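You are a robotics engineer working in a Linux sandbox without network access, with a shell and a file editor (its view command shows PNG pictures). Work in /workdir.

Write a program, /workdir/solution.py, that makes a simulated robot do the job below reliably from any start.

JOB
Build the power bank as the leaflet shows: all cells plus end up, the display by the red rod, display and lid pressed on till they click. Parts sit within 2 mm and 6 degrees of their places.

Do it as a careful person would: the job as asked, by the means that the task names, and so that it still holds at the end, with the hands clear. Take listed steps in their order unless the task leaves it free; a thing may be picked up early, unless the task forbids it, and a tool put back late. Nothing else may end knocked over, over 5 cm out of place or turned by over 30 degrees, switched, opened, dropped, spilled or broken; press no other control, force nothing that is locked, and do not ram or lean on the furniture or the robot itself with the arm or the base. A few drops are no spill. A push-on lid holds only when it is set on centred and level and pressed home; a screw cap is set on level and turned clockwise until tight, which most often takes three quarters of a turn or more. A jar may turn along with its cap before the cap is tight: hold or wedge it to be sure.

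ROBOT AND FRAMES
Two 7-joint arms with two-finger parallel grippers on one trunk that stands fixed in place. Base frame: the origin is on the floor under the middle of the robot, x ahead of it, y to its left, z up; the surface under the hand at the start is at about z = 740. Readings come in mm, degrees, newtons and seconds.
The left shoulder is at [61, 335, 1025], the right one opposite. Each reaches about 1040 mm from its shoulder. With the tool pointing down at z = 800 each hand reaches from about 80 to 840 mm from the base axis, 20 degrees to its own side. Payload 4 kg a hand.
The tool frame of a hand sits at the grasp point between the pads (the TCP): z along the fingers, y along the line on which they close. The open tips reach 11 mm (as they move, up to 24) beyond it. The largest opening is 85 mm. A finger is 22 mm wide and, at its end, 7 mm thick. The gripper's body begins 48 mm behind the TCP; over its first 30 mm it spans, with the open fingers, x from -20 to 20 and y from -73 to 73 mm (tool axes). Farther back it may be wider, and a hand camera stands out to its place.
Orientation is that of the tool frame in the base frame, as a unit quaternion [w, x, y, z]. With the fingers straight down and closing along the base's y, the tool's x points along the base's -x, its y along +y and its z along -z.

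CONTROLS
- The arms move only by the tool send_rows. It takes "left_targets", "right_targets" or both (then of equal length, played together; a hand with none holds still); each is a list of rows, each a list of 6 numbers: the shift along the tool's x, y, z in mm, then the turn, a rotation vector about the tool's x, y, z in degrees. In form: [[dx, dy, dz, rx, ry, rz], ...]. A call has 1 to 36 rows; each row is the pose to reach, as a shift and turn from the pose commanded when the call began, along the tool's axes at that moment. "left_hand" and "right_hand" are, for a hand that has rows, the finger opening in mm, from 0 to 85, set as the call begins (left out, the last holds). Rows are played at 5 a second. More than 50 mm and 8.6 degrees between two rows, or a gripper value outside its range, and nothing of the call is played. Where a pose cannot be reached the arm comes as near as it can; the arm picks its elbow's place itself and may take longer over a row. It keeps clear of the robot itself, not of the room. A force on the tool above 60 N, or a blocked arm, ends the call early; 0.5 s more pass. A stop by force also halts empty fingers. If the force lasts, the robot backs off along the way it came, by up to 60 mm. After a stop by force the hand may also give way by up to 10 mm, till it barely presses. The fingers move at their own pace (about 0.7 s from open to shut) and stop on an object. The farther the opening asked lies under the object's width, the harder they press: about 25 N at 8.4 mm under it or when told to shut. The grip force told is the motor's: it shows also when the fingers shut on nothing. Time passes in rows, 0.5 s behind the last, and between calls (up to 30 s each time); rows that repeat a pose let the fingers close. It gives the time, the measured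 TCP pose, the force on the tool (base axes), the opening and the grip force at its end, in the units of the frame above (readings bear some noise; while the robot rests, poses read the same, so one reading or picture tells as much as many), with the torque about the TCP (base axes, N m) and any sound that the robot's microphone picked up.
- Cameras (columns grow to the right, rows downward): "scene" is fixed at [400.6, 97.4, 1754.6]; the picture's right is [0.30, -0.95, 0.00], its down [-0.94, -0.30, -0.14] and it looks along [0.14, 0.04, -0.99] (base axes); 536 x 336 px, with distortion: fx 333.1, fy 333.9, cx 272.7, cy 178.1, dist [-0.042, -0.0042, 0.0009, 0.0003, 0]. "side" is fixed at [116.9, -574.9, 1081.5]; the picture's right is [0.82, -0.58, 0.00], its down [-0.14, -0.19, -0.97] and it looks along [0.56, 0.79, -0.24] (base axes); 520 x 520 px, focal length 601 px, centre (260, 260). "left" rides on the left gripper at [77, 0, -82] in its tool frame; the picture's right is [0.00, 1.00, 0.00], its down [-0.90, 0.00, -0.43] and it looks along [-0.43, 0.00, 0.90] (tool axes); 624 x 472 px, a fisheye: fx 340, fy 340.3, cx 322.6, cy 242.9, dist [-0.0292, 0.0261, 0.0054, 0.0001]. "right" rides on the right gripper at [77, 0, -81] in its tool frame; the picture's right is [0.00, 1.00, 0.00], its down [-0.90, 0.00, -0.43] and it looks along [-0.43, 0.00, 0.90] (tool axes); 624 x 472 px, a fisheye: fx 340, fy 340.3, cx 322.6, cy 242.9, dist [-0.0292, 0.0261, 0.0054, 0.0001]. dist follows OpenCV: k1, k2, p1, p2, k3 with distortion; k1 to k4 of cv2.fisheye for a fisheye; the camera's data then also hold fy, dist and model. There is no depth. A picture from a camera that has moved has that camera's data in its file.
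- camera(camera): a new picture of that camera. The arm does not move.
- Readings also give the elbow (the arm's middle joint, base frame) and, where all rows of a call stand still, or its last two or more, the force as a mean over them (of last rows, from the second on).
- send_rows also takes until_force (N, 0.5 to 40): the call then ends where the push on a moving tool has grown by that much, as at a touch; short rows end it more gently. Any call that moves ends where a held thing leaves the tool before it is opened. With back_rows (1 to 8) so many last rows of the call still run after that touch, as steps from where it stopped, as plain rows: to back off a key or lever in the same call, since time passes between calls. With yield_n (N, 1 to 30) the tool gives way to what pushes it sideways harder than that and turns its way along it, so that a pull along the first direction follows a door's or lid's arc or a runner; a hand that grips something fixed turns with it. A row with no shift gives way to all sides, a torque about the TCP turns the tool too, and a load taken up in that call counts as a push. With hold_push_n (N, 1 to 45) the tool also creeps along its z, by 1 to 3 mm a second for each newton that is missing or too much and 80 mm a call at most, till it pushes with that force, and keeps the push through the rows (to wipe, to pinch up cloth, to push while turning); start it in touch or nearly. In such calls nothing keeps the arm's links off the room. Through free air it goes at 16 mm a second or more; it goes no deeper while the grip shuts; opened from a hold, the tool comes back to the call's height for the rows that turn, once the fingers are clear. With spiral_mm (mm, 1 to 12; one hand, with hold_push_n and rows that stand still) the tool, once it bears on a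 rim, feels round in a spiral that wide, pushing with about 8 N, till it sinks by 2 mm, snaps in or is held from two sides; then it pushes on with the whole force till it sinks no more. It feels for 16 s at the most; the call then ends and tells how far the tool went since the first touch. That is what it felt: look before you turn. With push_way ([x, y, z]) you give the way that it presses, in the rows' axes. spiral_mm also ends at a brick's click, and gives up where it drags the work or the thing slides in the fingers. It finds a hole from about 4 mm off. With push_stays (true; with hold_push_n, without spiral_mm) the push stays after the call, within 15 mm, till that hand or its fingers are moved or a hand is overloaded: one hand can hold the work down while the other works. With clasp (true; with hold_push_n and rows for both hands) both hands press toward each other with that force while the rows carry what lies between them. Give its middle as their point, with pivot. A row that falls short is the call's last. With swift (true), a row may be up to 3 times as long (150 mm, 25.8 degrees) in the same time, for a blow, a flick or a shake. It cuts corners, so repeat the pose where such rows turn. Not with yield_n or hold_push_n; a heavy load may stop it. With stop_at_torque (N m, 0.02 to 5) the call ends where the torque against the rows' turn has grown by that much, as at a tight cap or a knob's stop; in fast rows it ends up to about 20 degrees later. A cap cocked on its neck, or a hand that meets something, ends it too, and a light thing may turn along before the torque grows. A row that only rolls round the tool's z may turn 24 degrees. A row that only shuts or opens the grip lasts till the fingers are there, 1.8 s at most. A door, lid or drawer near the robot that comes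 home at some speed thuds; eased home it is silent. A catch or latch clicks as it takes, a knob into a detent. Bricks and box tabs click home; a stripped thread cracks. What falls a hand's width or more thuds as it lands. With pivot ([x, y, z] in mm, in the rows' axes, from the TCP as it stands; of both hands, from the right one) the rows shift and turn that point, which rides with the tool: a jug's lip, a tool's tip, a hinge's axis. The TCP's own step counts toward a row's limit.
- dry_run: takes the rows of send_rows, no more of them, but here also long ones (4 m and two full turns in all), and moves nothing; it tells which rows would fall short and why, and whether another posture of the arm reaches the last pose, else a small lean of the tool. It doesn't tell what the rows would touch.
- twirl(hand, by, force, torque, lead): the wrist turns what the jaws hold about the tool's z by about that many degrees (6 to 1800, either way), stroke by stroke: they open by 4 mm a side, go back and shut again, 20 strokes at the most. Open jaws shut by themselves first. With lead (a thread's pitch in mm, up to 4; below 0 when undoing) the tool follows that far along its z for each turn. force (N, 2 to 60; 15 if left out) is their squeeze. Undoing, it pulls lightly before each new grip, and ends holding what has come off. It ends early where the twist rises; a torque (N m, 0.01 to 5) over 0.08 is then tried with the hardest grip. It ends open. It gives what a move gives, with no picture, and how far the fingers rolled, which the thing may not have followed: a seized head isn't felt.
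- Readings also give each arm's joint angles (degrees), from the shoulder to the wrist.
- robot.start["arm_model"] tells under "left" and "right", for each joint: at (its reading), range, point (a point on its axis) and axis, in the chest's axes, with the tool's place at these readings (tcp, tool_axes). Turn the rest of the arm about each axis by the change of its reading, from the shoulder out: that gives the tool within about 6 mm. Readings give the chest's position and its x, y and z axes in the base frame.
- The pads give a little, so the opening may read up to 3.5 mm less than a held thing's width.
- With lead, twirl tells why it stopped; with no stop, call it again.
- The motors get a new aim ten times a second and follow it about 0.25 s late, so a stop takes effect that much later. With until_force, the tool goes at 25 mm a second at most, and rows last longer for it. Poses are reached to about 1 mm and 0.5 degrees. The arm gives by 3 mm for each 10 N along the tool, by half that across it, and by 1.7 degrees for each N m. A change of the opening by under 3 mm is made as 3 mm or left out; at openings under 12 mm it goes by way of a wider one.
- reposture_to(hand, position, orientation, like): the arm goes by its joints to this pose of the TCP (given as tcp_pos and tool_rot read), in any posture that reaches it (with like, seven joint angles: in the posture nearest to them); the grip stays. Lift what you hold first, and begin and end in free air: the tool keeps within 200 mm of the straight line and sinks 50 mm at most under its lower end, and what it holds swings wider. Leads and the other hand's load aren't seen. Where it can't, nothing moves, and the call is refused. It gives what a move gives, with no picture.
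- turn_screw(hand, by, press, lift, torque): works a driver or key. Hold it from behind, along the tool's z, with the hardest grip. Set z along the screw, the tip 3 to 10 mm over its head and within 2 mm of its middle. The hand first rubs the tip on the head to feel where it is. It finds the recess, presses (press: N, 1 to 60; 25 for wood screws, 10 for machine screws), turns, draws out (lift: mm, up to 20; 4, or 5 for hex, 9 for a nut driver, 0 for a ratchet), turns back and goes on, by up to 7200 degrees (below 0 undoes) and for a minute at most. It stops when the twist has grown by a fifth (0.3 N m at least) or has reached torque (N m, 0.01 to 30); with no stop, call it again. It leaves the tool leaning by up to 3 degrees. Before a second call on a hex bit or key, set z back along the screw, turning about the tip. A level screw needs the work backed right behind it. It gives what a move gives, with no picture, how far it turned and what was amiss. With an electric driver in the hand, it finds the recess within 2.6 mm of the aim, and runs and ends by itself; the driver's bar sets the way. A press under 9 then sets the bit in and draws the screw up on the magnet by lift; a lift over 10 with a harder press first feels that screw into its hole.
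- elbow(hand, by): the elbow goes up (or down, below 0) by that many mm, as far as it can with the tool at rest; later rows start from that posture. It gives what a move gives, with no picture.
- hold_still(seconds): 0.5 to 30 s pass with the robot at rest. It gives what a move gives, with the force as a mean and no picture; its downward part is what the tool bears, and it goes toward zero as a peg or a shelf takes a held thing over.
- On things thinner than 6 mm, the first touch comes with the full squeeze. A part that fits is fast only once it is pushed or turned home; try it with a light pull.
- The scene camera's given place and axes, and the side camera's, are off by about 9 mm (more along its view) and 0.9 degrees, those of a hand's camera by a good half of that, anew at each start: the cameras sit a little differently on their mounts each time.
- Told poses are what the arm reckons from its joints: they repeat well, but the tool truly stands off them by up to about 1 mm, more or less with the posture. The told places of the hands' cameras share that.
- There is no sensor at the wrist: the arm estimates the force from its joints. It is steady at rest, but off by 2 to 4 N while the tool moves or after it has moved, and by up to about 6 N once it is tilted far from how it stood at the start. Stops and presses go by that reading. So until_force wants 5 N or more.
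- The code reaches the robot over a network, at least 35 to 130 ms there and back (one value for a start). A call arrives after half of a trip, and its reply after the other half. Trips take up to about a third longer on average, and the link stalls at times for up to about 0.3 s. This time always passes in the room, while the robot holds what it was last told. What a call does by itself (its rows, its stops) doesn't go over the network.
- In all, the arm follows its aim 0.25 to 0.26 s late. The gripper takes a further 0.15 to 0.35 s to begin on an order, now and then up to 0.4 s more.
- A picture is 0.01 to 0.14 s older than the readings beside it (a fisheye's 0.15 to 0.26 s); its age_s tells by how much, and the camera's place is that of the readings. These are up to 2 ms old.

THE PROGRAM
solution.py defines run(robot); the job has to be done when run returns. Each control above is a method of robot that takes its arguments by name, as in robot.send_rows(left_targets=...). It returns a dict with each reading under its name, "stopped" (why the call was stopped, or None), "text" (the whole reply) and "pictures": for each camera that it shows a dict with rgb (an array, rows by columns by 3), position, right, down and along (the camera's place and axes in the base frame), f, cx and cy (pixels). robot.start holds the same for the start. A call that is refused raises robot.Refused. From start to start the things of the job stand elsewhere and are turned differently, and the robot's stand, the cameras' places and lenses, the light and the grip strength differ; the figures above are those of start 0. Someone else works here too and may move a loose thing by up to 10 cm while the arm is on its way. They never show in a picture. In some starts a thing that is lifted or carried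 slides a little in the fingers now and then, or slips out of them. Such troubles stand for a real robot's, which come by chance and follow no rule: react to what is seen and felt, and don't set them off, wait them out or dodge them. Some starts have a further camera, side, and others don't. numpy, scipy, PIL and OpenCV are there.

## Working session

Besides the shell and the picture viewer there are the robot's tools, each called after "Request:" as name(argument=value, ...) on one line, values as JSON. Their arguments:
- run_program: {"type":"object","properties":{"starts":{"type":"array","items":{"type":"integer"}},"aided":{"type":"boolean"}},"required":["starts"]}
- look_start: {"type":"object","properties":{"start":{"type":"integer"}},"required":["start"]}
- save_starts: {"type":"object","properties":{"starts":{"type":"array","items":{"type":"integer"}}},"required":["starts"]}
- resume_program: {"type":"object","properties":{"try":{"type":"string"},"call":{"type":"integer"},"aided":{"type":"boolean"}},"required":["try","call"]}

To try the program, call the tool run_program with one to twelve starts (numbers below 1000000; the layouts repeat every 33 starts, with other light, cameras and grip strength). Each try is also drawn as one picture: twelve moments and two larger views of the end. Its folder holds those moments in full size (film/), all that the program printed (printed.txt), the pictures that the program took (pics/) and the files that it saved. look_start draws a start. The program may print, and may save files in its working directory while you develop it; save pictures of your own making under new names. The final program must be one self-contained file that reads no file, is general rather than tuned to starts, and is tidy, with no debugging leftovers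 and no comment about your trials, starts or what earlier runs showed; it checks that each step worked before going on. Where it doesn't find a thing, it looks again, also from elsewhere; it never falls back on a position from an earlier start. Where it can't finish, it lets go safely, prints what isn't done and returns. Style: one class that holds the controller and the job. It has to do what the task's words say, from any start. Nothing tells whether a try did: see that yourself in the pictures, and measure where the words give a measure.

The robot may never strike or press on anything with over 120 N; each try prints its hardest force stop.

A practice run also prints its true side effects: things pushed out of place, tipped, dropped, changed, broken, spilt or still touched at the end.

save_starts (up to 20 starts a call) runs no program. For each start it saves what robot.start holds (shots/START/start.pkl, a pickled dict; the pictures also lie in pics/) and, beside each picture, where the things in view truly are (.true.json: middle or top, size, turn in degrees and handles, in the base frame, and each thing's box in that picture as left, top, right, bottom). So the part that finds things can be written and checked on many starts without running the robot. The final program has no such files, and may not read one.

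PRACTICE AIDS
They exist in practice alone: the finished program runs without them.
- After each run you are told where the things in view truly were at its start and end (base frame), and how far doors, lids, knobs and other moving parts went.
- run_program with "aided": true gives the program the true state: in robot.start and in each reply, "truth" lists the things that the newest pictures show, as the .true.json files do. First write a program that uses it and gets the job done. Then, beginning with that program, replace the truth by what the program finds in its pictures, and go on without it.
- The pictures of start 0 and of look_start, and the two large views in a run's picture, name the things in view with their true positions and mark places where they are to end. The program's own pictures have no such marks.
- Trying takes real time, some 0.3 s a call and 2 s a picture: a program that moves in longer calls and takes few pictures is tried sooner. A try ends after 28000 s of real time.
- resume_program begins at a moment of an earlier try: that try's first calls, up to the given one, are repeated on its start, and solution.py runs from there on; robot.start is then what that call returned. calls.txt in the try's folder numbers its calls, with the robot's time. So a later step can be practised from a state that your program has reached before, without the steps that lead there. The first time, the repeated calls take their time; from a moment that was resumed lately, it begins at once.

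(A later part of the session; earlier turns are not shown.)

View /tmp/a.png

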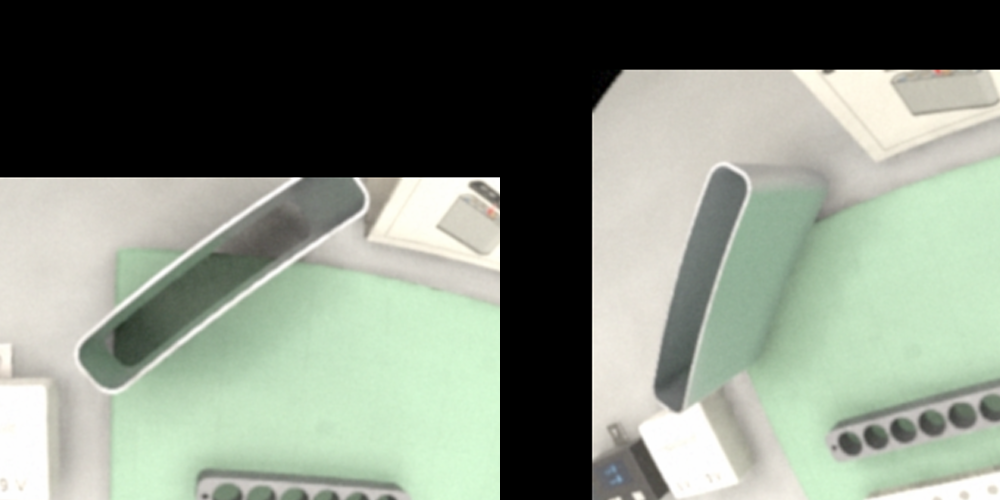

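```bash
cd /workdir; ls; wc -l src/*.py; cat tools/mk.sh; cat src/p1_base.py
```

```text
pics
runs
shots
solution.py
src
src_036
start0
tools
view
    9 src/dev_base.py
   30 src/dev_drop.py
   21 src/dev_hook.py
   71 src/dev_log.py
   83 src/dev_m1.py
    5 src/dev_r.py
   18 src/dev_s.py
   30 src/dev_slip.py
  276 src/p1_base.py
   70 src/p1b_search.py
  190 src/p2_parts.py
  131 src/p2b_find.py
   79 src/p2c_hold.py
  290 src/p3_ctl.py
  134 src/p4_job.py
  307 src/p5_exec.py
 1744 total
cd /workdir/src; cat p1_base.py p1b_search.py p2_parts.py p2b_find.py p2c_hold.py p3_ctl.py p4_job.py p5_exec.py dev_base.py dev_log.py "$@" > ../solution.py; python3 -c "import ast;ast.parse(open('/workdir/solution.py').read())"; date
"""Builds the power bank of the leaflet, part by part, guided by the hand cameras.

Poses are 4 x 4 matrices in mm. A part's frame has its origin in the middle of its
underside, z up and +x toward the end that belongs at the red rod.
"""
import functools
import itertools
from types import SimpleNamespace

import cv2
import numpy as np
from numpy.linalg import inv, norm
from scipy.ndimage import maximum_filter1d
from scipy.optimize import least_squares, linprog
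from scipy.spatial.transform import Rotation


# ---------------------------------------------------------------- poses

def frame(xyz=(0, 0, 0), yaw=0.0, pitch=0.0, roll=0.0):
    pose = np.eye(4)
    pose[:3, :3] = Rotation.from_euler("ZYX", [yaw, pitch, roll], degrees=True).as_matrix()
    pose[:3, 3] = xyz
    return pose


def shift(x=0.0, y=0.0, z=0.0):
    pose = np.eye(4)
    pose[:3, 3] = x, y, z
    return pose


def from_row(row):
    """Pose of a shift and a rotation vector in degrees."""
    pose = shift(*row[:3])
    pose[:3, :3] = cv2.Rodrigues(np.radians(np.asarray(row[3:], float)))[0]
    return pose


def to_row(pose):
    return np.r_[pose[:3, 3], Rotation.from_matrix(pose[:3, :3]).as_rotvec(degrees=True)]


def apply(pose, points):
    return np.asarray(points, float) @ pose[:3, :3].T + pose[:3, 3]


def heading(pose):
    """Direction of a frame's x axis seen from above, robust to any lean of that axis."""
    return np.degrees(np.arctan2(-pose[0, 1], pose[1, 1]))


def lean(pose):
    return np.degrees(np.arccos(np.clip(abs(pose[2, 2]), 0, 1)))


def wrap(angle):
    return (angle + 180) % 360 - 180


def pointing(xyz, yaw, tilt=0.0, roll=0.0):
    """Tool pose with the camera looking toward yaw and the fingers tilted that way."""
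    return frame(xyz, yaw, -tilt, roll) @ np.diag([-1.0, 1.0, -1.0, 1.0])


# ---------------------------------------------------------------- the gripper

MOUNT = frame((77, 0, -81.5), pitch=-25.5) @ frame(yaw=90)
WRIST = 309.5
UPPER_ARM, FOREARM, REACH = 420.8, 314.3, 718
BENCH = 740


def tip_length(opening):
    """How far the finger tips stand beyond the TCP."""
    return -33 + np.sqrt(57.5 ** 2 - (opening / 2 - 5.7) ** 2)


def hand_boxes(opening):
    """Boxes (low corner, high corner) round the camera, the body and both fingers, in the tool frame."""
    half, tip = opening / 2, tip_length(opening)
    knuckle = 63 + 0.25 * half
    boxes = [((45, -25, -115), (102, 25, -66)), ((-45, -45, -200), (45, 45, -78)),
             ((-20, -knuckle, -100), (20, knuckle, tip - 80)), ((-20, -40, -80), (20, 40, -48))]
    for width, outer, back, front in ((11, half + 7.5, 16, 0), (11, half + 14, 38, 16), (20, half + 33, 55, 38),
                                      (20, (half + 35 + knuckle) / 2, 68, 55), (20, knuckle - 4, 80, 68)):
        boxes.append(((-width, half, tip - back), (width, outer, tip - front)))
        boxes.append(((-width, -outer, tip - back), (width, -half, tip - front)))
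    return np.array(boxes, float)


# ---------------------------------------------------------------- shapes

def slab(x, half_x, half_y, radius, low, high, edges=""):
    """A prism with rounded corners. Letters of edges: t top outline, b bottom outline,
    s upright silhouette, h rim of a hole, o hides what lies behind it."""
    return SimpleNamespace(x=x, half=np.array([half_x, half_y], float), radius=radius,
                           low=low, high=high, edges=edges)


def disc(x, radius, low, high, edges=""):
    return slab(x, radius, radius, radius, low, high, edges)


def outline(prism, spacing=1.5):
    """Points and outward normals round a prism, seen from above."""
    straight = prism.half - prism.radius
    count = max(2, int(np.ceil(2 * prism.radius / spacing)))
    points, normals = [], []
    for quarter, signs in enumerate(((1, 1), (-1, 1), (-1, -1), (1, -1))):
        angles = np.pi / 2 * (quarter + (np.arange(count) + 0.5) / count)
        arc = np.c_[np.cos(angles), np.sin(angles)]
        along = quarter % 2
        steps = int(2 * straight[along] / spacing)
        normal = np.eye(2)[1 - along] * signs[1 - along]
        side = np.tile(normal * prism.half, (steps, 1))
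        side[:, along] = straight[along] * (2 * (np.arange(steps) + 0.5) / max(steps, 1) - 1)
        points += [straight * signs + prism.radius * arc, side]
        normals += [arc, np.tile(normal, (steps, 1))]
    return np.vstack(points) + (prism.x, 0), np.vstack(normals)


def shape(*prisms):
    """Samples the level edges of the prisms once."""
    rows = []
    for index, prism in enumerate(prisms):
        points, normals = outline(prism)
        for letter, z, up in (("t", prism.high, 1), ("h", prism.high, 1), ("b", prism.low, -1)):
            if letter in prism.edges:
                rows.append(np.c_[points, np.full(len(points), z), normals,
                                  np.tile([up, letter != "h", index], (len(points), 1))])
    rows = np.vstack(rows)
    return SimpleNamespace(prisms=prisms, points=rows[:, :3], normals=rows[:, 3:5],
                           up=rows[:, 5], solid=rows[:, 6] > 0, owner=rows[:, 7])


def box_of(prism):
    return np.array([(prism.x - prism.half[0], -prism.half[1], prism.low),
                     (prism.x + prism.half[0], prism.half[1], prism.high)])


def free_share(starts, ends, boxes):
    """The share of each way from start to end that lies before the boxes; 1 where it misses them."""
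    way = ends - starts
    way[np.abs(way) < 1e-9] = 1e-9
    first, second = ((np.reshape(boxes, (-1, 2, 3))[:, corner, None] - starts) / way for corner in (0, 1))
    enter, leave = np.minimum(first, second).max(2), np.maximum(first, second).min(2)
    return np.where((enter < leave) & (leave > 0), enter, 1).min(0, initial=1)


def visible_edges(model, eye):
    """Points, tangents and prism numbers of the edges that an eye in the part's frame sees."""
    facing = np.sum(model.normals * (eye[:2] - model.points[:, :2]), 1) > 0
    seen = (facing & model.solid) | (model.up * (eye[2] - model.points[:, 2]) > 0)
    points, owners = [model.points[seen]], [model.owner[seen]]
    tangents = [np.c_[-model.normals[seen, 1], model.normals[seen, 0], np.zeros(seen.sum())]]
    for index, prism in enumerate(model.prisms):
        if "s" not in prism.edges:
            continue
        heights = np.arange(prism.low + 0.75, prism.high, 1.5)
        for sx, sy, side in itertools.product((1, -1), repeat=3):
            centre = (prism.half - prism.radius) * (sx, sy) + (prism.x, 0)
            dx, dy = eye[:2] - centre
            ratio = prism.radius / max(np.hypot(dx, dy), 1e-6)
            angle = np.arctan2(dy, dx) + side * np.arccos(min(ratio, 1))
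            normal = np.array([np.cos(angle), np.sin(angle)])
            if ratio < 1 and normal[0] * sx > 0 and normal[1] * sy > 0:
                points.append(np.c_[np.tile(centre + prism.radius * normal, (len(heights), 1)), heights])
                tangents.append(np.tile([0, 0, 1.0], (len(heights), 1)))
                owners.append(np.full(len(heights), index))
    points, tangents, owners = np.vstack(points), np.vstack(tangents), np.concatenate(owners)
    seen = np.ones(len(points), bool)
    for index, prism in enumerate(model.prisms):
        if "o" in prism.edges:
            seen &= (owners == index) | (free_share(points, eye, box_of(prism) + [[0.15], [-0.15]]) == 1)
    return points[seen], tangents[seen], owners[seen]


# ---------------------------------------------------------------- edge fitting

def project(view, points):
    """Pixels of points in the camera's frame (a fisheye)."""
    fx, fy, cx, cy, k1, k2, k3, k4 = view.lens
    radius = np.hypot(points[..., 0], points[..., 1]) + 1e-9
    angle = np.arctan2(radius, points[..., 2])
    square = angle * angle
    scale = angle * (1 + square * (k1 + square * (k2 + square * (k3 + square * k4)))) / radius
    return np.stack([fx * points[..., 0] * scale + cx, fy * points[..., 1] * scale + cy], -1)


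def in_sight(view, points, blockers=()):
    """Which base-frame points lie in the picture, clear of the hand and of (pose, box) blockers."""
    pixels = project(view, apply(inv(view.camera), points))
    rows, columns = view.image.shape[:2]
    seen = ((pixels > 6) & (pixels < (columns - 7, rows - 7))).all(1)
    for pose, boxes in ((view.tool, view.hand_boxes), *blockers):
        back = inv(pose)
        seen[seen] = free_share(apply(back, points[seen]), apply(back, view.camera[:3, 3]), boxes) == 1
    return seen


def nearest_edge(image, pixels, normals, reach):
    """Offset along each normal to the likeliest edge within reach, and that edge's contrast."""
    steps = np.arange(-reach - 1, reach + 1.01, 0.5)
    across = normals[:, ::-1] * (-1, 1)
    profile = 0
    for side in (-1, 0, 1):
        at = ((pixels + side * across)[:, None] + steps[:, None] * normals[:, None]).astype(np.float32)
        profile = profile + cv2.remap(image, at, None, cv2.INTER_CUBIC, borderMode=cv2.BORDER_REPLICATE) / 3
    slope, steps = norm(profile[:, 2:] - profile[:, :-2], axis=2), steps[2:-2]
    before, middle, after = slope[:, :-2], slope[:, 1:-1], slope[:, 2:]
    merit = ((middle >= before) & (middle > after)) * np.sqrt(middle) * np.exp(-(steps / reach) ** 2)
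    best = np.arange(len(pixels)), merit.argmax(1)
    bend = np.minimum(before[best] - 2 * middle[best] + after[best], -1e-6)
    offsets = steps[best[1]] + 0.5 * np.clip(0.5 * (before[best] - after[best]) / bend, -0.5, 0.5)
    return offsets, np.where(merit[best] > 0, middle[best], 0)


def match(view, model, pose, reach, blockers):
    """Pairs the model's visible edge points with edges in the picture."""
    to_camera = inv(view.camera) @ pose
    points, tangents, owners = visible_edges(model, inv(to_camera)[:3, 3])
    seen = in_sight(view, apply(pose, points), blockers)
    if seen.sum() < 4:
        return None
    points, tangents = points[seen], tangents[seen]
    pixels = project(view, apply(to_camera, points))
    along = project(view, apply(to_camera, points + 0.1 * tangents)) - pixels
    normals = along[:, ::-1] * (1, -1) / (norm(along, axis=1, keepdims=True) + 1e-12)
    offsets, contrast = nearest_edge(view.image, pixels, normals, reach)
    pull = np.stack([np.sum((project(view, apply(to_camera, points + 0.01 * axis)) - pixels) * normals, 1)
                     for axis in np.eye(3)], 1) / 0.01
    return SimpleNamespace(view=view, points=points, owners=owners[seen], pixels=pixels, normals=normals,
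                           offsets=offsets, contrast=contrast, weights=np.clip(contrast / 25, 0, 1) ** 2,
                           jacobian=np.c_[pull, np.radians(np.cross(points, pull))])


def fit(views, model, guess, spread, reaches=(4, 3, 3, 2, 2), blockers=(), pivot=(0, 0, 0), start=None):
    """Draws a model onto the edges in the views, beginning at the guess or at a start near it.

    spread tells how far the guess may be off at the pivot, as a row in the part's frame. The
    result has the pose and its score: the share of visible edge points that lie on an edge.
    """
    lever = np.eye(6)
    lever[:3, 3:] = np.radians(np.cross(pivot, np.eye(3)))
    stiffness = lever.T @ np.diag(1 / np.square(np.asarray(spread, float))) @ lever
    pose = guess if start is None else start
    for reach in reaches:
        matches = [m for m in (match(view, model, pose, reach, blockers) for view in views) if m]
        if not matches:
            return SimpleNamespace(pose=guess, score=0.0, matches=[])
        jacobian, offsets, weights, contrast = (
            np.concatenate([getattr(m, name) for m in matches])
            for name in ("jacobian", "offsets", "weights", "contrast"))
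        strayed, step = to_row(inv(guess) @ pose), np.zeros(6)
        for scale in reach / np.array([2, 3, 5, 6]):
            trust = weights / (1 + ((offsets - jacobian @ step) / scale) ** 2) ** 2
            step = np.linalg.solve(jacobian.T @ (jacobian * trust[:, None]) + stiffness,
                                   jacobian.T @ (trust * offsets) - stiffness @ strayed)
        pose = pose @ from_row(step)
    on_edge = np.exp(-((offsets - jacobian @ step) / 0.8) ** 2) * np.clip(contrast / 12, 0, 1)
    return SimpleNamespace(pose=pose, score=on_edge.mean(), matches=matches, guess=guess, spread=spread)


def improved(found, views, model, hops, blockers=()):
    """Hops a fit off look-alike edges for as long as that raises its score."""
    while found.score > 0.3:
        other = max((fit(views, model, found.guess, found.spread, (3, 2, 2), blockers,
                         start=found.pose @ shift(*(sign * np.array(hop))))
                     for hop in hops for sign in (1, -1)), key=lambda other: other.score)
        if other.score < found.score + 0.02:
            break
        found = other
    return found
```

```bash
cd /workdir; cat src/p1b_search.py src/p2_parts.py
```

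```text
# ---------------------------------------------------------------- searching from above

def tint(colours):
    """Red and blue against green, as shares of the brightness."""
    return (colours[..., ::2] - colours[..., 1:2]) / (colours.sum(-1, keepdims=True) + 30)


def overhead(views, centre, half, step):
    """The views laid onto the level of centre and blended: edge directions and tint for each cell."""
    xs, ys = (centre[k] + step * np.arange(-int(half[k] / step), int(half[k] / step) + 1) for k in (0, 1))
    grid = np.stack(np.broadcast_arrays(xs[None], ys[:, None], centre[2]), -1)
    total, weights = 0, 0
    for view in views:
        coarse = grid[::4, ::4]
        rays = view.camera[:3, 3] - coarse
        weight = np.clip(rays[..., 2] / norm(rays, axis=-1) - 0.55, 0, 1) ** 2
        weight *= in_sight(view, coarse.reshape(-1, 3)).reshape(weight.shape)
        if not weight.any():
            continue
        weight = cv2.resize(cv2.erode(weight, np.ones((3, 3))), grid.shape[1::-1])[..., None]
        pixels = project(view, apply(inv(view.camera), grid)).astype(np.float32)
        colours = cv2.remap(cv2.GaussianBlur(view.image, (0, 0), 0.45 * step), pixels, None, cv2.INTER_LINEAR)
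        dx, dy = (cv2.Sobel(np.log(colours + 25), cv2.CV_32F, k, 1 - k) / 8 for k in (1, 0))
        direction = np.stack([dx * dx - dy * dy, 2 * dx * dy], -1).sum(2)
        direction /= (dx * dx + dy * dy).sum(2, keepdims=True) + 0.06 ** 2
        total, weights = total + weight * np.dstack([direction, tint(colours)]), weights + weight
    blend = np.zeros((len(ys), len(xs), 4)) + total / (weights + 1e-3)
    return SimpleNamespace(grid=grid, step=step, maps=cv2.GaussianBlur(blend.astype(np.float32), (0, 0), 0.7))


def scan(plan, points, normals, yaws):
    """How well an outline fits the plan's edges at each cell, at its best yaw, and that yaw."""
    size = int(norm(points, axis=1).max() / plan.step) + 2
    padded = np.pad(plan.maps[..., :2], ((size, size), (size, size), (0, 0)))
    best, best_yaw = np.full(plan.grid.shape[:2], -1.0), np.zeros(plan.grid.shape[:2])
    for yaw in yaws:
        turn = frame(yaw=yaw)[:2, :2]
        cells = np.rint(points @ turn.T / plan.step).astype(int) + size
        angles = 2 * (np.arctan2(normals[:, 1], normals[:, 0]) + np.radians(yaw))
        kernel = np.zeros((2 * size + 1, 2 * size + 1, 2), np.float32)
        np.add.at(kernel, (cells[:, 1], cells[:, 0]), np.c_[np.cos(angles), np.sin(angles)] / len(points))
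        score = cv2.matchTemplate(padded, kernel, cv2.TM_CCORR)
        best_yaw[score > best] = yaw
        best = np.maximum(best, score)
    return best, best_yaw


def peaks(plan, score, yaws, count, apart):
    """The best places of a scan that lie apart, as (score, pose)."""
    score, found = score.copy(), []
    for _ in range(count):
        cell = np.unravel_index(score.argmax(), score.shape)
        found.append((score[cell], frame(plan.grid[cell], yaws[cell])))
        cv2.circle(score, (int(cell[1]), int(cell[0])), int(apart / plan.step), -1, -1)
    return found


def colours_at(views, points):
    """Colours of base-frame points in the views that show them."""
    samples = [np.empty((0, 3))]
    for view in views:
        shown = points[in_sight(view, points)]
        columns, rows = np.rint(project(view, apply(inv(view.camera), shown))).astype(int).T
        samples.append(view.image[rows, columns])
    return np.vstack(samples)


def tint_at(views, points):
    samples = colours_at(views, points)
    return tint(np.median(samples, 0)) if len(samples) else np.zeros(2)


# ---------------------------------------------------------------- the bench, in the jig's frame

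TABLE, MAT, CEILING = -16.5, -10.5, 110
SAG = 18
ROD = 65.5
PITCH = 20.8
BORES = PITCH * np.arange(-2.5, 3)

JIG_FRAME = [slab(0, 83, 24.6, 2.5, -10, 0, "t"), slab(0, 73.1, 14.6, 0.2, -5, 0, "h")]
RODS = [disc(x, 1.55, 4, 82, "s") for x in (-ROD, ROD)]
JIG = shape(*JIG_FRAME, *RODS)
RISERS = [(shift(y=110), slab(215, 50, 6.5, 0, MAT, -3.5)), (shift(y=52), slab(215, 50, 6.5, 0, MAT, -3.5))]
GROUND = [(shift(), slab(0, 2000, 2000, 0, -60, TABLE)), (shift(y=55), slab(0, 340, 160, 0, -60, MAT)), *RISERS]
RINGS = [(shift(y=y), disc(x, 13.2, MAT, 0)) for x in (160, 215, 270) for y in (-5, -60)]
RING_BOXES = np.array([apply(pose, box_of(ring)) for pose, ring in RINGS])
MAT_BOXES = np.array([apply(pose, box_of(prism)) + [[-1], [1]] for pose, prism in GROUND[1:]])
SIGN = shift(y=209), slab(0, 40, 9, 0, MAT, 23)
LEAFLET = frame((0, 236, TABLE), roll=-28) @ shift(y=10), slab(-12, 252, 10, 0, 0, 320)
CHARGER = shift(y=98), slab(-525, 150, 45, 0, TABLE, 20)
CABLES = shift(y=-45), slab(-550, 152, 68, 0, TABLE, -11)
SCREENS = [(LEAFLET[0], box_of(LEAFLET[1]))]
FIXTURES = [
    (shift(), JIG_FRAME[0]), (shift(), slab(0, 71.5, 13.1, 8.5, 0, 4.2)),
    *[(shift(), disc(x, 2.5, 0, 85)) for x in (-ROD, ROD)],
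    *RINGS, SIGN, LEAFLET, CHARGER, CABLES]
NO_PLACES = [SIGN, LEAFLET, CHARGER, (shift(z=-4), JIG_FRAME[0])]

# Regions to search: the spots that the right hand looks at (the left one mirrors them), middle and half size.
ON_MAT = ((100, 135), (300, 135), (300, -75), (100, -75)), (0, 20), (440, 260)
ROUND_MAT = ((100, -250), (340, -250), (500, -130), (500, 90)), (0, -80), (660, 360)


def ground_under(spot, half, things=()):
    """Points all over a foot of that half size, and the height under them of the ground or of low things on it."""
    foot = np.array(list(itertools.product(np.linspace(-1, 1, 29), np.linspace(-1, 1, 9), [0]))) * (*half, 1)
    points, heights = apply(frame((*spot[:2, 3], 0), heading(spot)), foot), np.full(len(foot), TABLE)
    for pose, prism in [*GROUND, *things]:
        above, below = (apply(inv(pose), points + (0, 0, z)) for z in (50, -50))
        tops = (50 - 100 * free_share(above, below, box_of(prism))).round(1)
        heights = np.maximum(heights, tops) if tops.max() < 25 else heights
    return foot, heights


def settled(spot, half, things):
    """The ways in which a flat foot of that half size can come to rest at a spot, on the things or not, as poses."""
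    planes = set()
    for foot, heights in (ground_under(spot, half), ground_under(spot, half, things)):
        planes |= {(height, 0, 0) for height in heights if np.mean(heights == height) > 0.4}
        if np.ptp(heights):
            planes |= {tuple(linprog((1, x, y), -np.c_[np.ones(len(foot)), foot[:, :2]], -heights,
                                     bounds=(None, None)).x.round(3))
                       for x, y in np.array([(0.08, 0), (-0.08, 0), (0, 0.3), (0, -0.3)]) * half}
    return [frame((*spot[:2, 3], z), heading(spot), *np.degrees(np.arctan((-along, across))))
            for z, along, across in planes if np.hypot(along, across) < 0.7]


def solids(obstacles):
    """Packs (pose, prism) pairs into arrays."""
    return SimpleNamespace(
        centres=np.array([apply(pose, box_of(prism).mean(0)) for pose, prism in obstacles]),
        axes=np.array([pose[:3, :3].T for pose, _ in obstacles]),
        cores=np.array([(*(prism.half - prism.radius), (prism.high - prism.low) / 2) for _, prism in obstacles]),
        radii=np.array([prism.radius for _, prism in obstacles]))


def clearance(pose, boxes, packed):
    """Least gap between boxes that ride with the pose and the solids, by separating axes."""
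    own = np.broadcast_to(pose[:3, :3].T, packed.axes.shape)
    crossed = np.cross(packed.axes[:, :, None], own[:, None]).reshape(-1, 9, 3) + (0, 0, 1e-6)
    axes = np.concatenate([packed.axes, own, crossed / norm(crossed, axis=2, keepdims=True)], 1)
    shares = np.abs(axes @ packed.axes.transpose(0, 2, 1))
    theirs = (shares * packed.cores[:, None]).sum(2) + packed.radii[:, None] * norm(shares[..., :2], axis=2)
    ours = np.abs(axes @ pose[:3, :3]) @ (boxes[:, 1] - boxes[:, 0]).T / 2
    apart = np.abs(axes @ apply(pose, boxes.mean(1)).T - axes @ packed.centres[..., None])
    return (apart - ours - theirs[..., None]).max(1).min()


GROUND_SOLIDS = solids(GROUND)


# ---------------------------------------------------------------- the parts

def rod_holes(z):
    return [disc(x, 2.1, 0, z, "h") for x in (-ROD, ROD)]


def resting(body, pitch=0, roll=0):
    """A way to lie: the part's pose over the middle of its foot, and the foot's half size."""
    turn = frame(pitch=pitch, roll=roll) @ shift(z=-body.high / 2)
    spans = np.abs(turn[:3, :3]) @ (*body.half, body.high / 2)
    foot = np.maximum(spans[:2] - (0.3, 0.95 if abs(pitch) == 90 else 0) * np.array(body.radius), 0.5)
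    return SimpleNamespace(pose=shift(z=spans[2]) @ turn, foot=foot, upright=not (pitch or roll))


def grip_of(width, tip, span, length, offsets=(0,), pose=shift(), tilts=(0, 15, 30, 45, 60), max_tilt=30):
    """A way to take a part by two faces that are width apart and 2 * length long.

    tip is the usual height of the finger tips on the part and span the heights that they may have;
    pose places the grip, offsets move it along the faces and tilts lean the hand; max_tilt is
    the most that the hand may lean while it fits the part, below 0 for a grip that only moves it.
    """
    return SimpleNamespace(width=width, tip=tip, span=span, length=length, offsets=offsets,
                           pose=pose, tilts=tilts, max_tilt=max_tilt)


def kind_of(name, prisms, colour, grips, lying=(), directed=False, mottle=0.11):
    """A kind of part: colour is its tint and mottle how far it may look off that,
    lying its other ways to lie; directed if its ends differ."""
    body = prisms[0]
    return SimpleNamespace(
        name=name, model=shape(*prisms), body=body, colour=np.array(colour), mottle=mottle, grips=grips,
        directed=directed, round=body.half[0] == body.radius, repeating=any(prism.x == BORES[0] for prism in prisms),
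        solids=[body] + [prism for prism in prisms[1:] if "o" in prism.edges or not prism.edges],
        rests=[resting(body, *angles) for angles in ((), *lying)])


def end_grip(width, tip, span):
    """A grip from beyond an end of a long part, to draw it out of a tight spot."""
    return grip_of(width, tip, span, 62, (-56, 56), tilts=(0, 30, 45, 60), max_tilt=-1)


NEUTRAL = (-0.02, -0.03)
ALONG = (0, -18, 18, -36, 36)
SPRING_BOARD = kind_of(
    "spring board", [slab(0, 70, 11, 7.4, 0, 1.6, "t"), *rod_holes(1.6), *[disc(x, 6.4, 0, 1.6, "h") for x in BORES],
                     slab(0, 58.4, 6.4, 6.4, 1.6, 5.2)],
    (-0.25, -0.21), [grip_of(22, -3.5, (-5.8, -2), 60, ALONG),
                     grip_of(12.6, 1.8, (1.8, 2), 60, (0, -PITCH, PITCH), tilts=(0,))], mottle=0.17)
GREY_HOLDER = kind_of(
    "grey holder", [slab(0, 70.5, 12, 7.6, 0, 18, "tbs"), *rod_holes(18), *[disc(x, 9.5, 0, 18, "h") for x in BORES]],
    NEUTRAL, [grip_of(24, 5, (2, 11), 60, ALONG), end_grip(24, 9, (2, 13))])
CELL = kind_of(
    "cell", [disc(0, 9.1, 0, 65), disc(0, 9.05, 1, 64, "tbs"), disc(0, 7.4, 0, 65, "h"), disc(0, 3.3, 0, 65, "h")],
    (0.12, 0.22), [grip_of(18.2, 35, (20, 55), 0),
                   grip_of(18.2, 26, (20, 55), 0, (-3, 3), tilts=(45, 60, 90, 135), max_tilt=-1),
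                   *[grip_of(width, tip, (-9, 9), 32, offsets, frame((0, 0, 32.5), 0, pitch) @ frame(yaw=yaw), (0,), -1)
                     for width, tip, offsets, yaw in ((18.2, -3, (0, -9, 9, -18, 18, -27, 27), 0), (65, -2, (0, -6, 6), 90))
                     for pitch in (90, -90)]],
    [(90, 0), (0, 180)])
WHITE_HOLDER = kind_of(
    "white holder", [slab(0, 70.5, 12, 7.55, 0, 12, "tbs"), *rod_holes(12), *[disc(x, 4.5, 0, 12, "h") for x in BORES]],
    NEUTRAL, [grip_of(24, 2.5, (2, 7), 60, ALONG), end_grip(24, 2.5, (2, 7))])
CONTROL_BOARD = kind_of(
    "control board", [slab(0, 70, 11, 7.4, 0, 1.6, "t"), *rod_holes(1.6),
                      *[slab(x, 7.4, 3.7, 0.2, 1.6, 13.3, "to") for x in (-44, -22)],
                      slab(12, 4.5, 4.5, 0.2, 1.6, 5.2, "to"), slab(42, 13, 5.9, 0.2, 1.6, 5.1, "tbo")],
    (-0.11, 0.2), [grip_of(7.4, 3.8, (2.8, 8), 17, (0, -11, 11), shift(x=-33))], directed=True)
DISPLAY = kind_of(
    "display", [slab(0, 15, 8, 0.3, 0, 8, "bs"), slab(0, 14.25, 7.15, 0.2, 0, 8, "h"),
                slab(-1.2, 10.75, 4.65, 0.2, 0, 8, "h"), slab(10.4, 1, 1.85, 0.2, 0, 8, "h"),
                *[slab(x, 1.85, 2.65, 0.2, 0, 8, "h") for x in (-8.25, -3.65, 0.9, 5.5)]],
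    (-0.04, 0), [grip_of(16, 2.2, (2, 4.5), 14, (0, -8, 8), max_tilt=15),
                 grip_of(30, 2, (2, 4.5), 6, (0, -5, 5), frame(yaw=90), max_tilt=-1)], directed=True)
BUTTON = kind_of(
    "button", [disc(0, 6, 1.5, 10.5, "tso"), disc(0, 7.3, 0, 1.5, "b")],
    (0.26, -0.2), [grip_of(12, 2.8, (2, 6), 0, (0, -6, 6), max_tilt=15),
                   grip_of(12, -3.5, (-4, 7.5), 0, (-2.5, 2.5), tilts=(45,), max_tilt=-1),
                   grip_of(10.5, -4, (-6, 0), 0, (0, -6, 6), frame((0, 0, 5.25), roll=90), (0,), -1)], [(96, 0)])
SLEEVE = kind_of(
    "sleeve", [slab(0, 73, 14.6, 10, 0, 88, "tbs"), slab(0, 71.5, 13.1, 8.5, 0, 88, "h")],
    (-0.07, -0.06), [grip_of(29.2, 63, (40, 75), 60, ALONG), end_grip(29.2, 63, (40, 75))], [(0, 90)])
LID = kind_of(
    "lid", [slab(0, 73, 14.55, 10.2, 6.5, 9, "tbo"), *[slab(x, 8, 4.2, 0.2, 0, 9, "h") for x in (-44, -22)],
            disc(12, 6.8, 0, 9, "h"), slab(42, 15.8, 8.6, 0.2, 0, 9, "h")],
    NEUTRAL, [grip_of(29, 4.5, (2, 4.5), 60, ALONG[:3], max_tilt=0),
              grip_of(29, 2, (2, 5), 60, ALONG, max_tilt=-1), end_grip(29, 2, (2, 5))], directed=True)


def step_of(kind, x, z, entry, touch, on=None, aside=55, drop=0, clicks=False):
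    """A step of the leaflet: the part's seat in the jig, the height at which it first meets the stack,
    where on it the finger tips may press, the part that it is aligned with, how far beside the stack
    it is checked and how far above its seat it is let go."""
    return SimpleNamespace(kind=kind, pose=shift(x, 0, z), entry=entry, touch=touch, on=on, aside=aside,
                           drop=drop, clicks=clicks)


STEPS = [
    step_of(SPRING_BOARD, 0, 4.2, 84, shift(z=5.2), drop=5),
    step_of(GREY_HOLDER, 0, 5.9, 84, shift(z=18)),
    *[step_of(CELL, x, 8.8, 24, frame((0, 0, 65), 90), on=GREY_HOLDER) for x in BORES],
    step_of(WHITE_HOLDER, 0, 64, 84, shift(z=12)),
    step_of(CONTROL_BOARD, 0, 75.7, 84, shift(-33, 0, 13.3)),
    step_of(DISPLAY, 42, 81.3, 85, shift(z=8), on=CONTROL_BOARD, aside=44, drop=0.7, clicks=True),
    step_of(BUTTON, 12, 80.7, 85, None, on=CONTROL_BOARD, aside=44),
    step_of(SLEEVE, 0, 0, 86, shift(-7, -16, 88), on=WHITE_HOLDER),
    step_of(LID, 0, 82, 90, shift(-7, 0, 9), on=SLEEVE, aside=44, drop=2, clicks=True)]
KINDS = {step.kind.name: step.kind for step in STEPS}
NUDGES = ((1, 0, 0), (-1, 0, 0), (-1, 1.2, 0), (-1, -1.2, 0), (1, 0, 1.2), (1, 0, -1.2))
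```

```bash
cd /workdir; cat src/p2b_find.py src/p2c_hold.py
```

```text
# ---------------------------------------------------------------- recognising parts

def nearest_views(views, point, count=3):
    showing = [view for view in views if in_sight(view, point[None], SCREENS)[0]]
    return sorted(showing, key=lambda view: norm(view.camera[:3, 3] - point))[:count]


def off_tint(tints, colour):
    """How far tints are from a colour, which glare may have paled."""
    share = np.clip(tints @ colour / (colour @ colour), 0.55, 1)
    return norm(tints - share[..., None] * colour, axis=-1)


def off_colour(views, kind, pose):
    inside = itertools.product(*[np.linspace(low, high, count + 2)[1:-1]
                                 for low, high, count in zip(*box_of(kind.body), (15, 5, 3))])
    return off_tint(tint_at(views, apply(pose, list(inside))), kind.colour)


def shades(view, points):
    """Brightness at a grid of base-frame points."""
    pixels = project(view, apply(inv(view.camera), points)).astype(np.float32)
    return cv2.remap(view.image, pixels, None, cv2.INTER_LINEAR).sum(-1)


def cell_reversed(views, pose, blockers):
    """Whether the nearest view of an end has a cell the other way round: only the plus end has a button."""
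    face = np.array([(r * np.cos(angle), r * np.sin(angle), 1)
                     for r in (1.2, 2.4, 3.2, 4, 4.8) for angle in np.arange(16) * np.pi / 8])
    for view in views:
        eye = apply(inv(pose), view.camera[:3, 3])
        end = 65 * (eye[2] > 32)
        points = apply(pose, face * (1, 1, end))
        seen = in_sight(view, points, [(shift(), MAT_BOXES), *blockers])
        if abs(eye[2] - 32.5) - 32.5 > 0.4 * norm(eye - (0, 0, end)) and seen.mean() > 0.5:
            shade = shades(view, points[None, seen])[0]
            pattern = shade - face[seen] @ np.linalg.lstsq(face[seen], shade, rcond=None)[0]
            return (pattern.std() > 0.06 * shade.mean()) != (end > 0)
    return False


def display_reversed(views, pose):
    """Whether the battery sign on the display's face fits the views better the other way round."""
    grid = np.stack([*np.meshgrid(np.linspace(-16, 16, 129), np.linspace(-7, 7, 57)), np.full((57, 129), 8)], -1)
    marks = [(1, prism) for prism in DISPLAY.model.prisms[2:]] + [(-1, slab(-1.2, 9.9, 3.8, 0, 0, 8))]
    sign = sum(weight * (np.abs(grid[..., :2] - (prism.x, 0)) < prism.half).all(-1) for weight, prism in marks)
    sign = cv2.GaussianBlur(sign.astype(np.float32), (0, 0), 2)[5:-5, 12:-12]
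    forward, backward = (sum(cv2.matchTemplate(shades(view, apply(pose, grid)), way, cv2.TM_CCOEFF_NORMED).max()
                             for view in views) for way in (sign, sign[:, ::-1].copy()))
    return backward > forward


def looks_reversed(views, kind, pose, blockers):
    """Whether a part whose outline tells nothing of its ends lies the other way round."""
    views = nearest_views(views, apply(pose, box_of(kind.body).mean(0)), len(views))
    if kind is CELL:
        return cell_reversed(views, pose, blockers)
    return kind is DISPLAY and display_reversed(views[:3], pose)


def examine(views, kind, rest, spot, things, blockers=SCREENS, earlier=()):
    """The part that rests about at a spot among the things, tried at each turn that may look alike."""
    axes = np.abs(rest.pose[:3, :3].T)
    stubby = kind is BUTTON and not rest.upright
    hops = [axes @ (1.5, 0, 0), axes @ (0, 1.5, 0)] + [(PITCH, 0, 0)] * kind.repeating

    def best_of(grounds):
        fits = [fit(views, kind.model, ground @ rest.pose,
                    np.r_[axes @ (3, 3, 1.2), axes @ (4, 1.5, 3)] if lean(ground) > 0.5 else
                    np.r_[axes @ (3, 3, 0.4), axes @ (0.5, 0.3, 12 if stubby else 3)],
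                    (6, 4, 3, 3, 2, 2), blockers) for ground in grounds]
        return improved(max(fits, key=lambda found: found.score), views, kind.model, hops, blockers)

    turns = range(0, 360, 30 if stubby and not earlier else 180 if kind.directed else 360)
    grounds = [ground for turn in turns for ground in settled(spot @ frame(yaw=turn), rest.foot, things)]
    best = best_of(grounds + [spot] * bool(earlier))
    seen_in = [*views, *earlier]
    if looks_reversed(seen_in, kind, best.pose, blockers):
        pose = best.pose @ (frame((0, 0, 65), roll=180) if kind is CELL else frame(yaw=180))
        rest = min(kind.rests, key=lambda other: abs(other.pose[2, 2] - pose[2, 2]))
        best = best_of([pose @ inv(rest.pose)])
    stain = off_colour(views, kind, best.pose)
    return SimpleNamespace(kind=kind, rest=rest, spot=best.pose @ inv(rest.pose), pose=best.pose, views=seen_in,
                           score=best.score, stain=stain, shows=best.score > 0.38 and stain < kind.mottle)


def placed(kind, rest, spot):
    return SimpleNamespace(kind=kind, rest=rest, spot=spot, pose=spot @ rest.pose, views=[])


def search(views, kind, rest, centre, half, things, raised):
    """Places in a region at which the views may show a part, each with its merit; if raised, on top of things."""
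    points, tangents, _ = visible_edges(kind.model, apply(inv(rest.pose), (0, 0, 1e4)))
    points, tangents = apply(rest.pose, points), tangents @ rest.pose[:3, :3].T
    level = np.median(points[:, 2])
    keep = (np.abs(points[:, 2] - level) < 4) & (np.abs(tangents[:, 2]) < 0.5)
    length = np.ptp(points[:, 0])
    yaws = [0] if kind.round and rest.upright else range(0, 180, int(550 / max(length, 50)))
    found = []
    for floor in (MAT + 9, MAT + 18) if raised else (MAT, MAT + 7 if length > 100 and level < 5 else TABLE):
        plan = overhead(views, (*centre, floor - 1 + level), half, 2 if length > 100 else 1.5)
        score, best_yaw = scan(plan, points[keep, :2], tangents[keep][:, [1, 0]] * (1, -1), yaws)
        if norm(kind.colour) > 0.15 and (kind is not CELL or not rest.upright):
            score -= 2 * np.clip(off_tint(cv2.blur(plan.maps[..., 2:], (5, 5)), kind.colour) - 0.07, 0, 0.1)
        for strength, spot in peaks(plan, score, best_yaw, 14 if kind is CELL else 4, 12 + length / 5):
            near = nearest_views(views, spot[:3, 3])
            if strength > 0.15 and near and (np.abs(spot[:2, 3]) > JIG_FRAME[0].half).any():
                part = examine(near, kind, rest, spot, things)
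                part.merit = part.score + strength - 3 * max(0, part.stain - 0.07)
                found += [part] if part.shows and not overlap(part, NO_PLACES) else []
    return found


def bodies(part):
    return [(part.pose, prism) for prism in part.kind.solids]


def corners_of(pose, box):
    return apply(pose, list(itertools.product(*box.T)))


def top_of(part):
    return max(corners_of(part.pose, box_of(prism))[:, 2].max() for prism in part.kind.solids)


def overlap(part, things):
    """Whether a finding claims the room of one of the things."""
    core = box_of(part.kind.body) + [[1], [-1]] * np.array([3, 3, -3])
    return clearance(part.pose, core[None], solids(things)) < -2


# ---------------------------------------------------------------- ways to hold a part

PAD = np.array(list(itertools.product(np.arange(-11, 11.1, 0.5), [0], np.arange(-30, 0.1, 0.5))))


@functools.cache
def holds(name, final):
    """The ways to hold the kind of part of that name by its outside, best first; if final, only those that can fit it.

    tool is the tool's pose on the part while it is carried, approach its pose as the fingers shut
    and lead the pose from which it comes; twin turns the part into a pose that looks the same.
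    """
    kind, ways = KINDS[name], []
    for number, grip in enumerate(kind.grips):
        rolls = (0,) if final else (0, -4, 4, -8, 8, -14, 14)
        for offset, tilt in itertools.product(grip.offsets, range(-135, 136, 15)):
            if abs(tilt) not in grip.tilts or (final and abs(tilt) > grip.max_tilt):
                continue
            height = grip.tip + 11 * abs(np.sin(np.radians(tilt)))
            pad = apply(pointing((offset, 0, height), 0, tilt), PAD)
            lowest = pad[np.abs(pad[:, 0]) < grip.length + 0.3, 2].min(initial=np.inf)
            fingers = pointing((0, 0, 0), 0, tilt) @ shift(z=-tip_length(grip.width))
            for roll, opening in itertools.product(rolls, (grip.width + 14, grip.width + 8)):
                rise = max(0, grip.span[0] - grip.tip + (opening / 2 + 7) * abs(np.sin(np.radians(roll))))
                cost = ((tilt / 22) ** 2 + max(tilt, 0) / 10 + abs(offset) / 9 + abs(roll) * 1.2 + number
                        + (opening < grip.width + 10))
                for yaw in range(0, 360, 15 if kind.round else 180) if lowest + rise <= grip.span[1] else ():
                    tips = grip.pose @ frame(yaw=yaw * kind.directed) @ shift(offset, 0, height + rise)
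                    approach = tips @ frame(roll=roll) @ fingers
                    ways.append(SimpleNamespace(
                        name=(number, offset, tilt, yaw * kind.directed), cost=cost, width=grip.width,
                        opening=opening, roll=roll, drop=max(0, 0.8 - grip.tip), swings=False,
                        tool=tips @ frame(roll=roll / 2 * (kind.body.high < 30)) @ fingers,
                        approach=approach, lead=approach, twin=frame(yaw=0 if kind.directed else yaw)))
    return sorted(ways, key=lambda way: way.cost)


def wall_holds():
    """The ways to pinch a lying sleeve's upper wall through an open end.

    The hand comes in on a slant, and the sleeve swings into line with the fingers as it is lifted.
    """
    ways = []
    for slant, offset, yaw, end in itertools.product((40, 45, 50), (0, -25, 25), (0, 180), (0, 180)):
        wall, fingers = shift(offset, 13.85, 80), pointing((0, 0, -5), yaw) @ shift(z=-tip_length(8))
        approach = wall @ frame(roll=-slant) @ fingers
        ways.append(SimpleNamespace(
            name=(slant, offset, yaw), cost=slant / 5 + abs(offset) / 9, width=1.5, opening=22, roll=0, drop=0,
            swings=True, tool=wall @ fingers, approach=approach, lead=shift(z=22) @ approach,
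            twin=frame((0, 0, 44), pitch=end) @ shift(z=-44)))
    return ways


def shoves(part, turn):
    """The ways to set the shut fingers behind a part that is to be pushed at a turn to its spot's x."""
    ahead = inv(part.rest.pose) @ frame(yaw=turn)
    for prism, yaw, tilt in itertools.product(part.kind.solids, range(0, 360, 90), (0, -20, 20, -40, 40)):
        corners = corners_of(inv(ahead), box_of(prism))
        top = corners[:, 2].max()
        if top > 5:
            tips = corners[:, 0].min() - 17, corners[:, 1].mean(), np.clip(top - 9, 2.8, 5) + abs(tilt) / 5
            tool = ahead @ pointing(tips, yaw, tilt) @ shift(z=-tip_length(0))
            yield SimpleNamespace(cost=20 + abs(tilt) / 10 + 3 * (yaw % 180 == 0), width=0, opening=0,
                                  approach=tool, lead=tool, twin=shift())


def release_pose(part, hold):
    """The pose in which to let go of a part, so that it comes to rest as it is placed."""
    return shift(z=hold.drop) @ part.pose if part.rest.upright else part.pose @ hold.twin


def without(parts, part):
    return [other for other in parts if other is not part]


def cheapest(plans):
    return min(filter(None, plans), key=lambda plan: plan.cost, default=None)
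```

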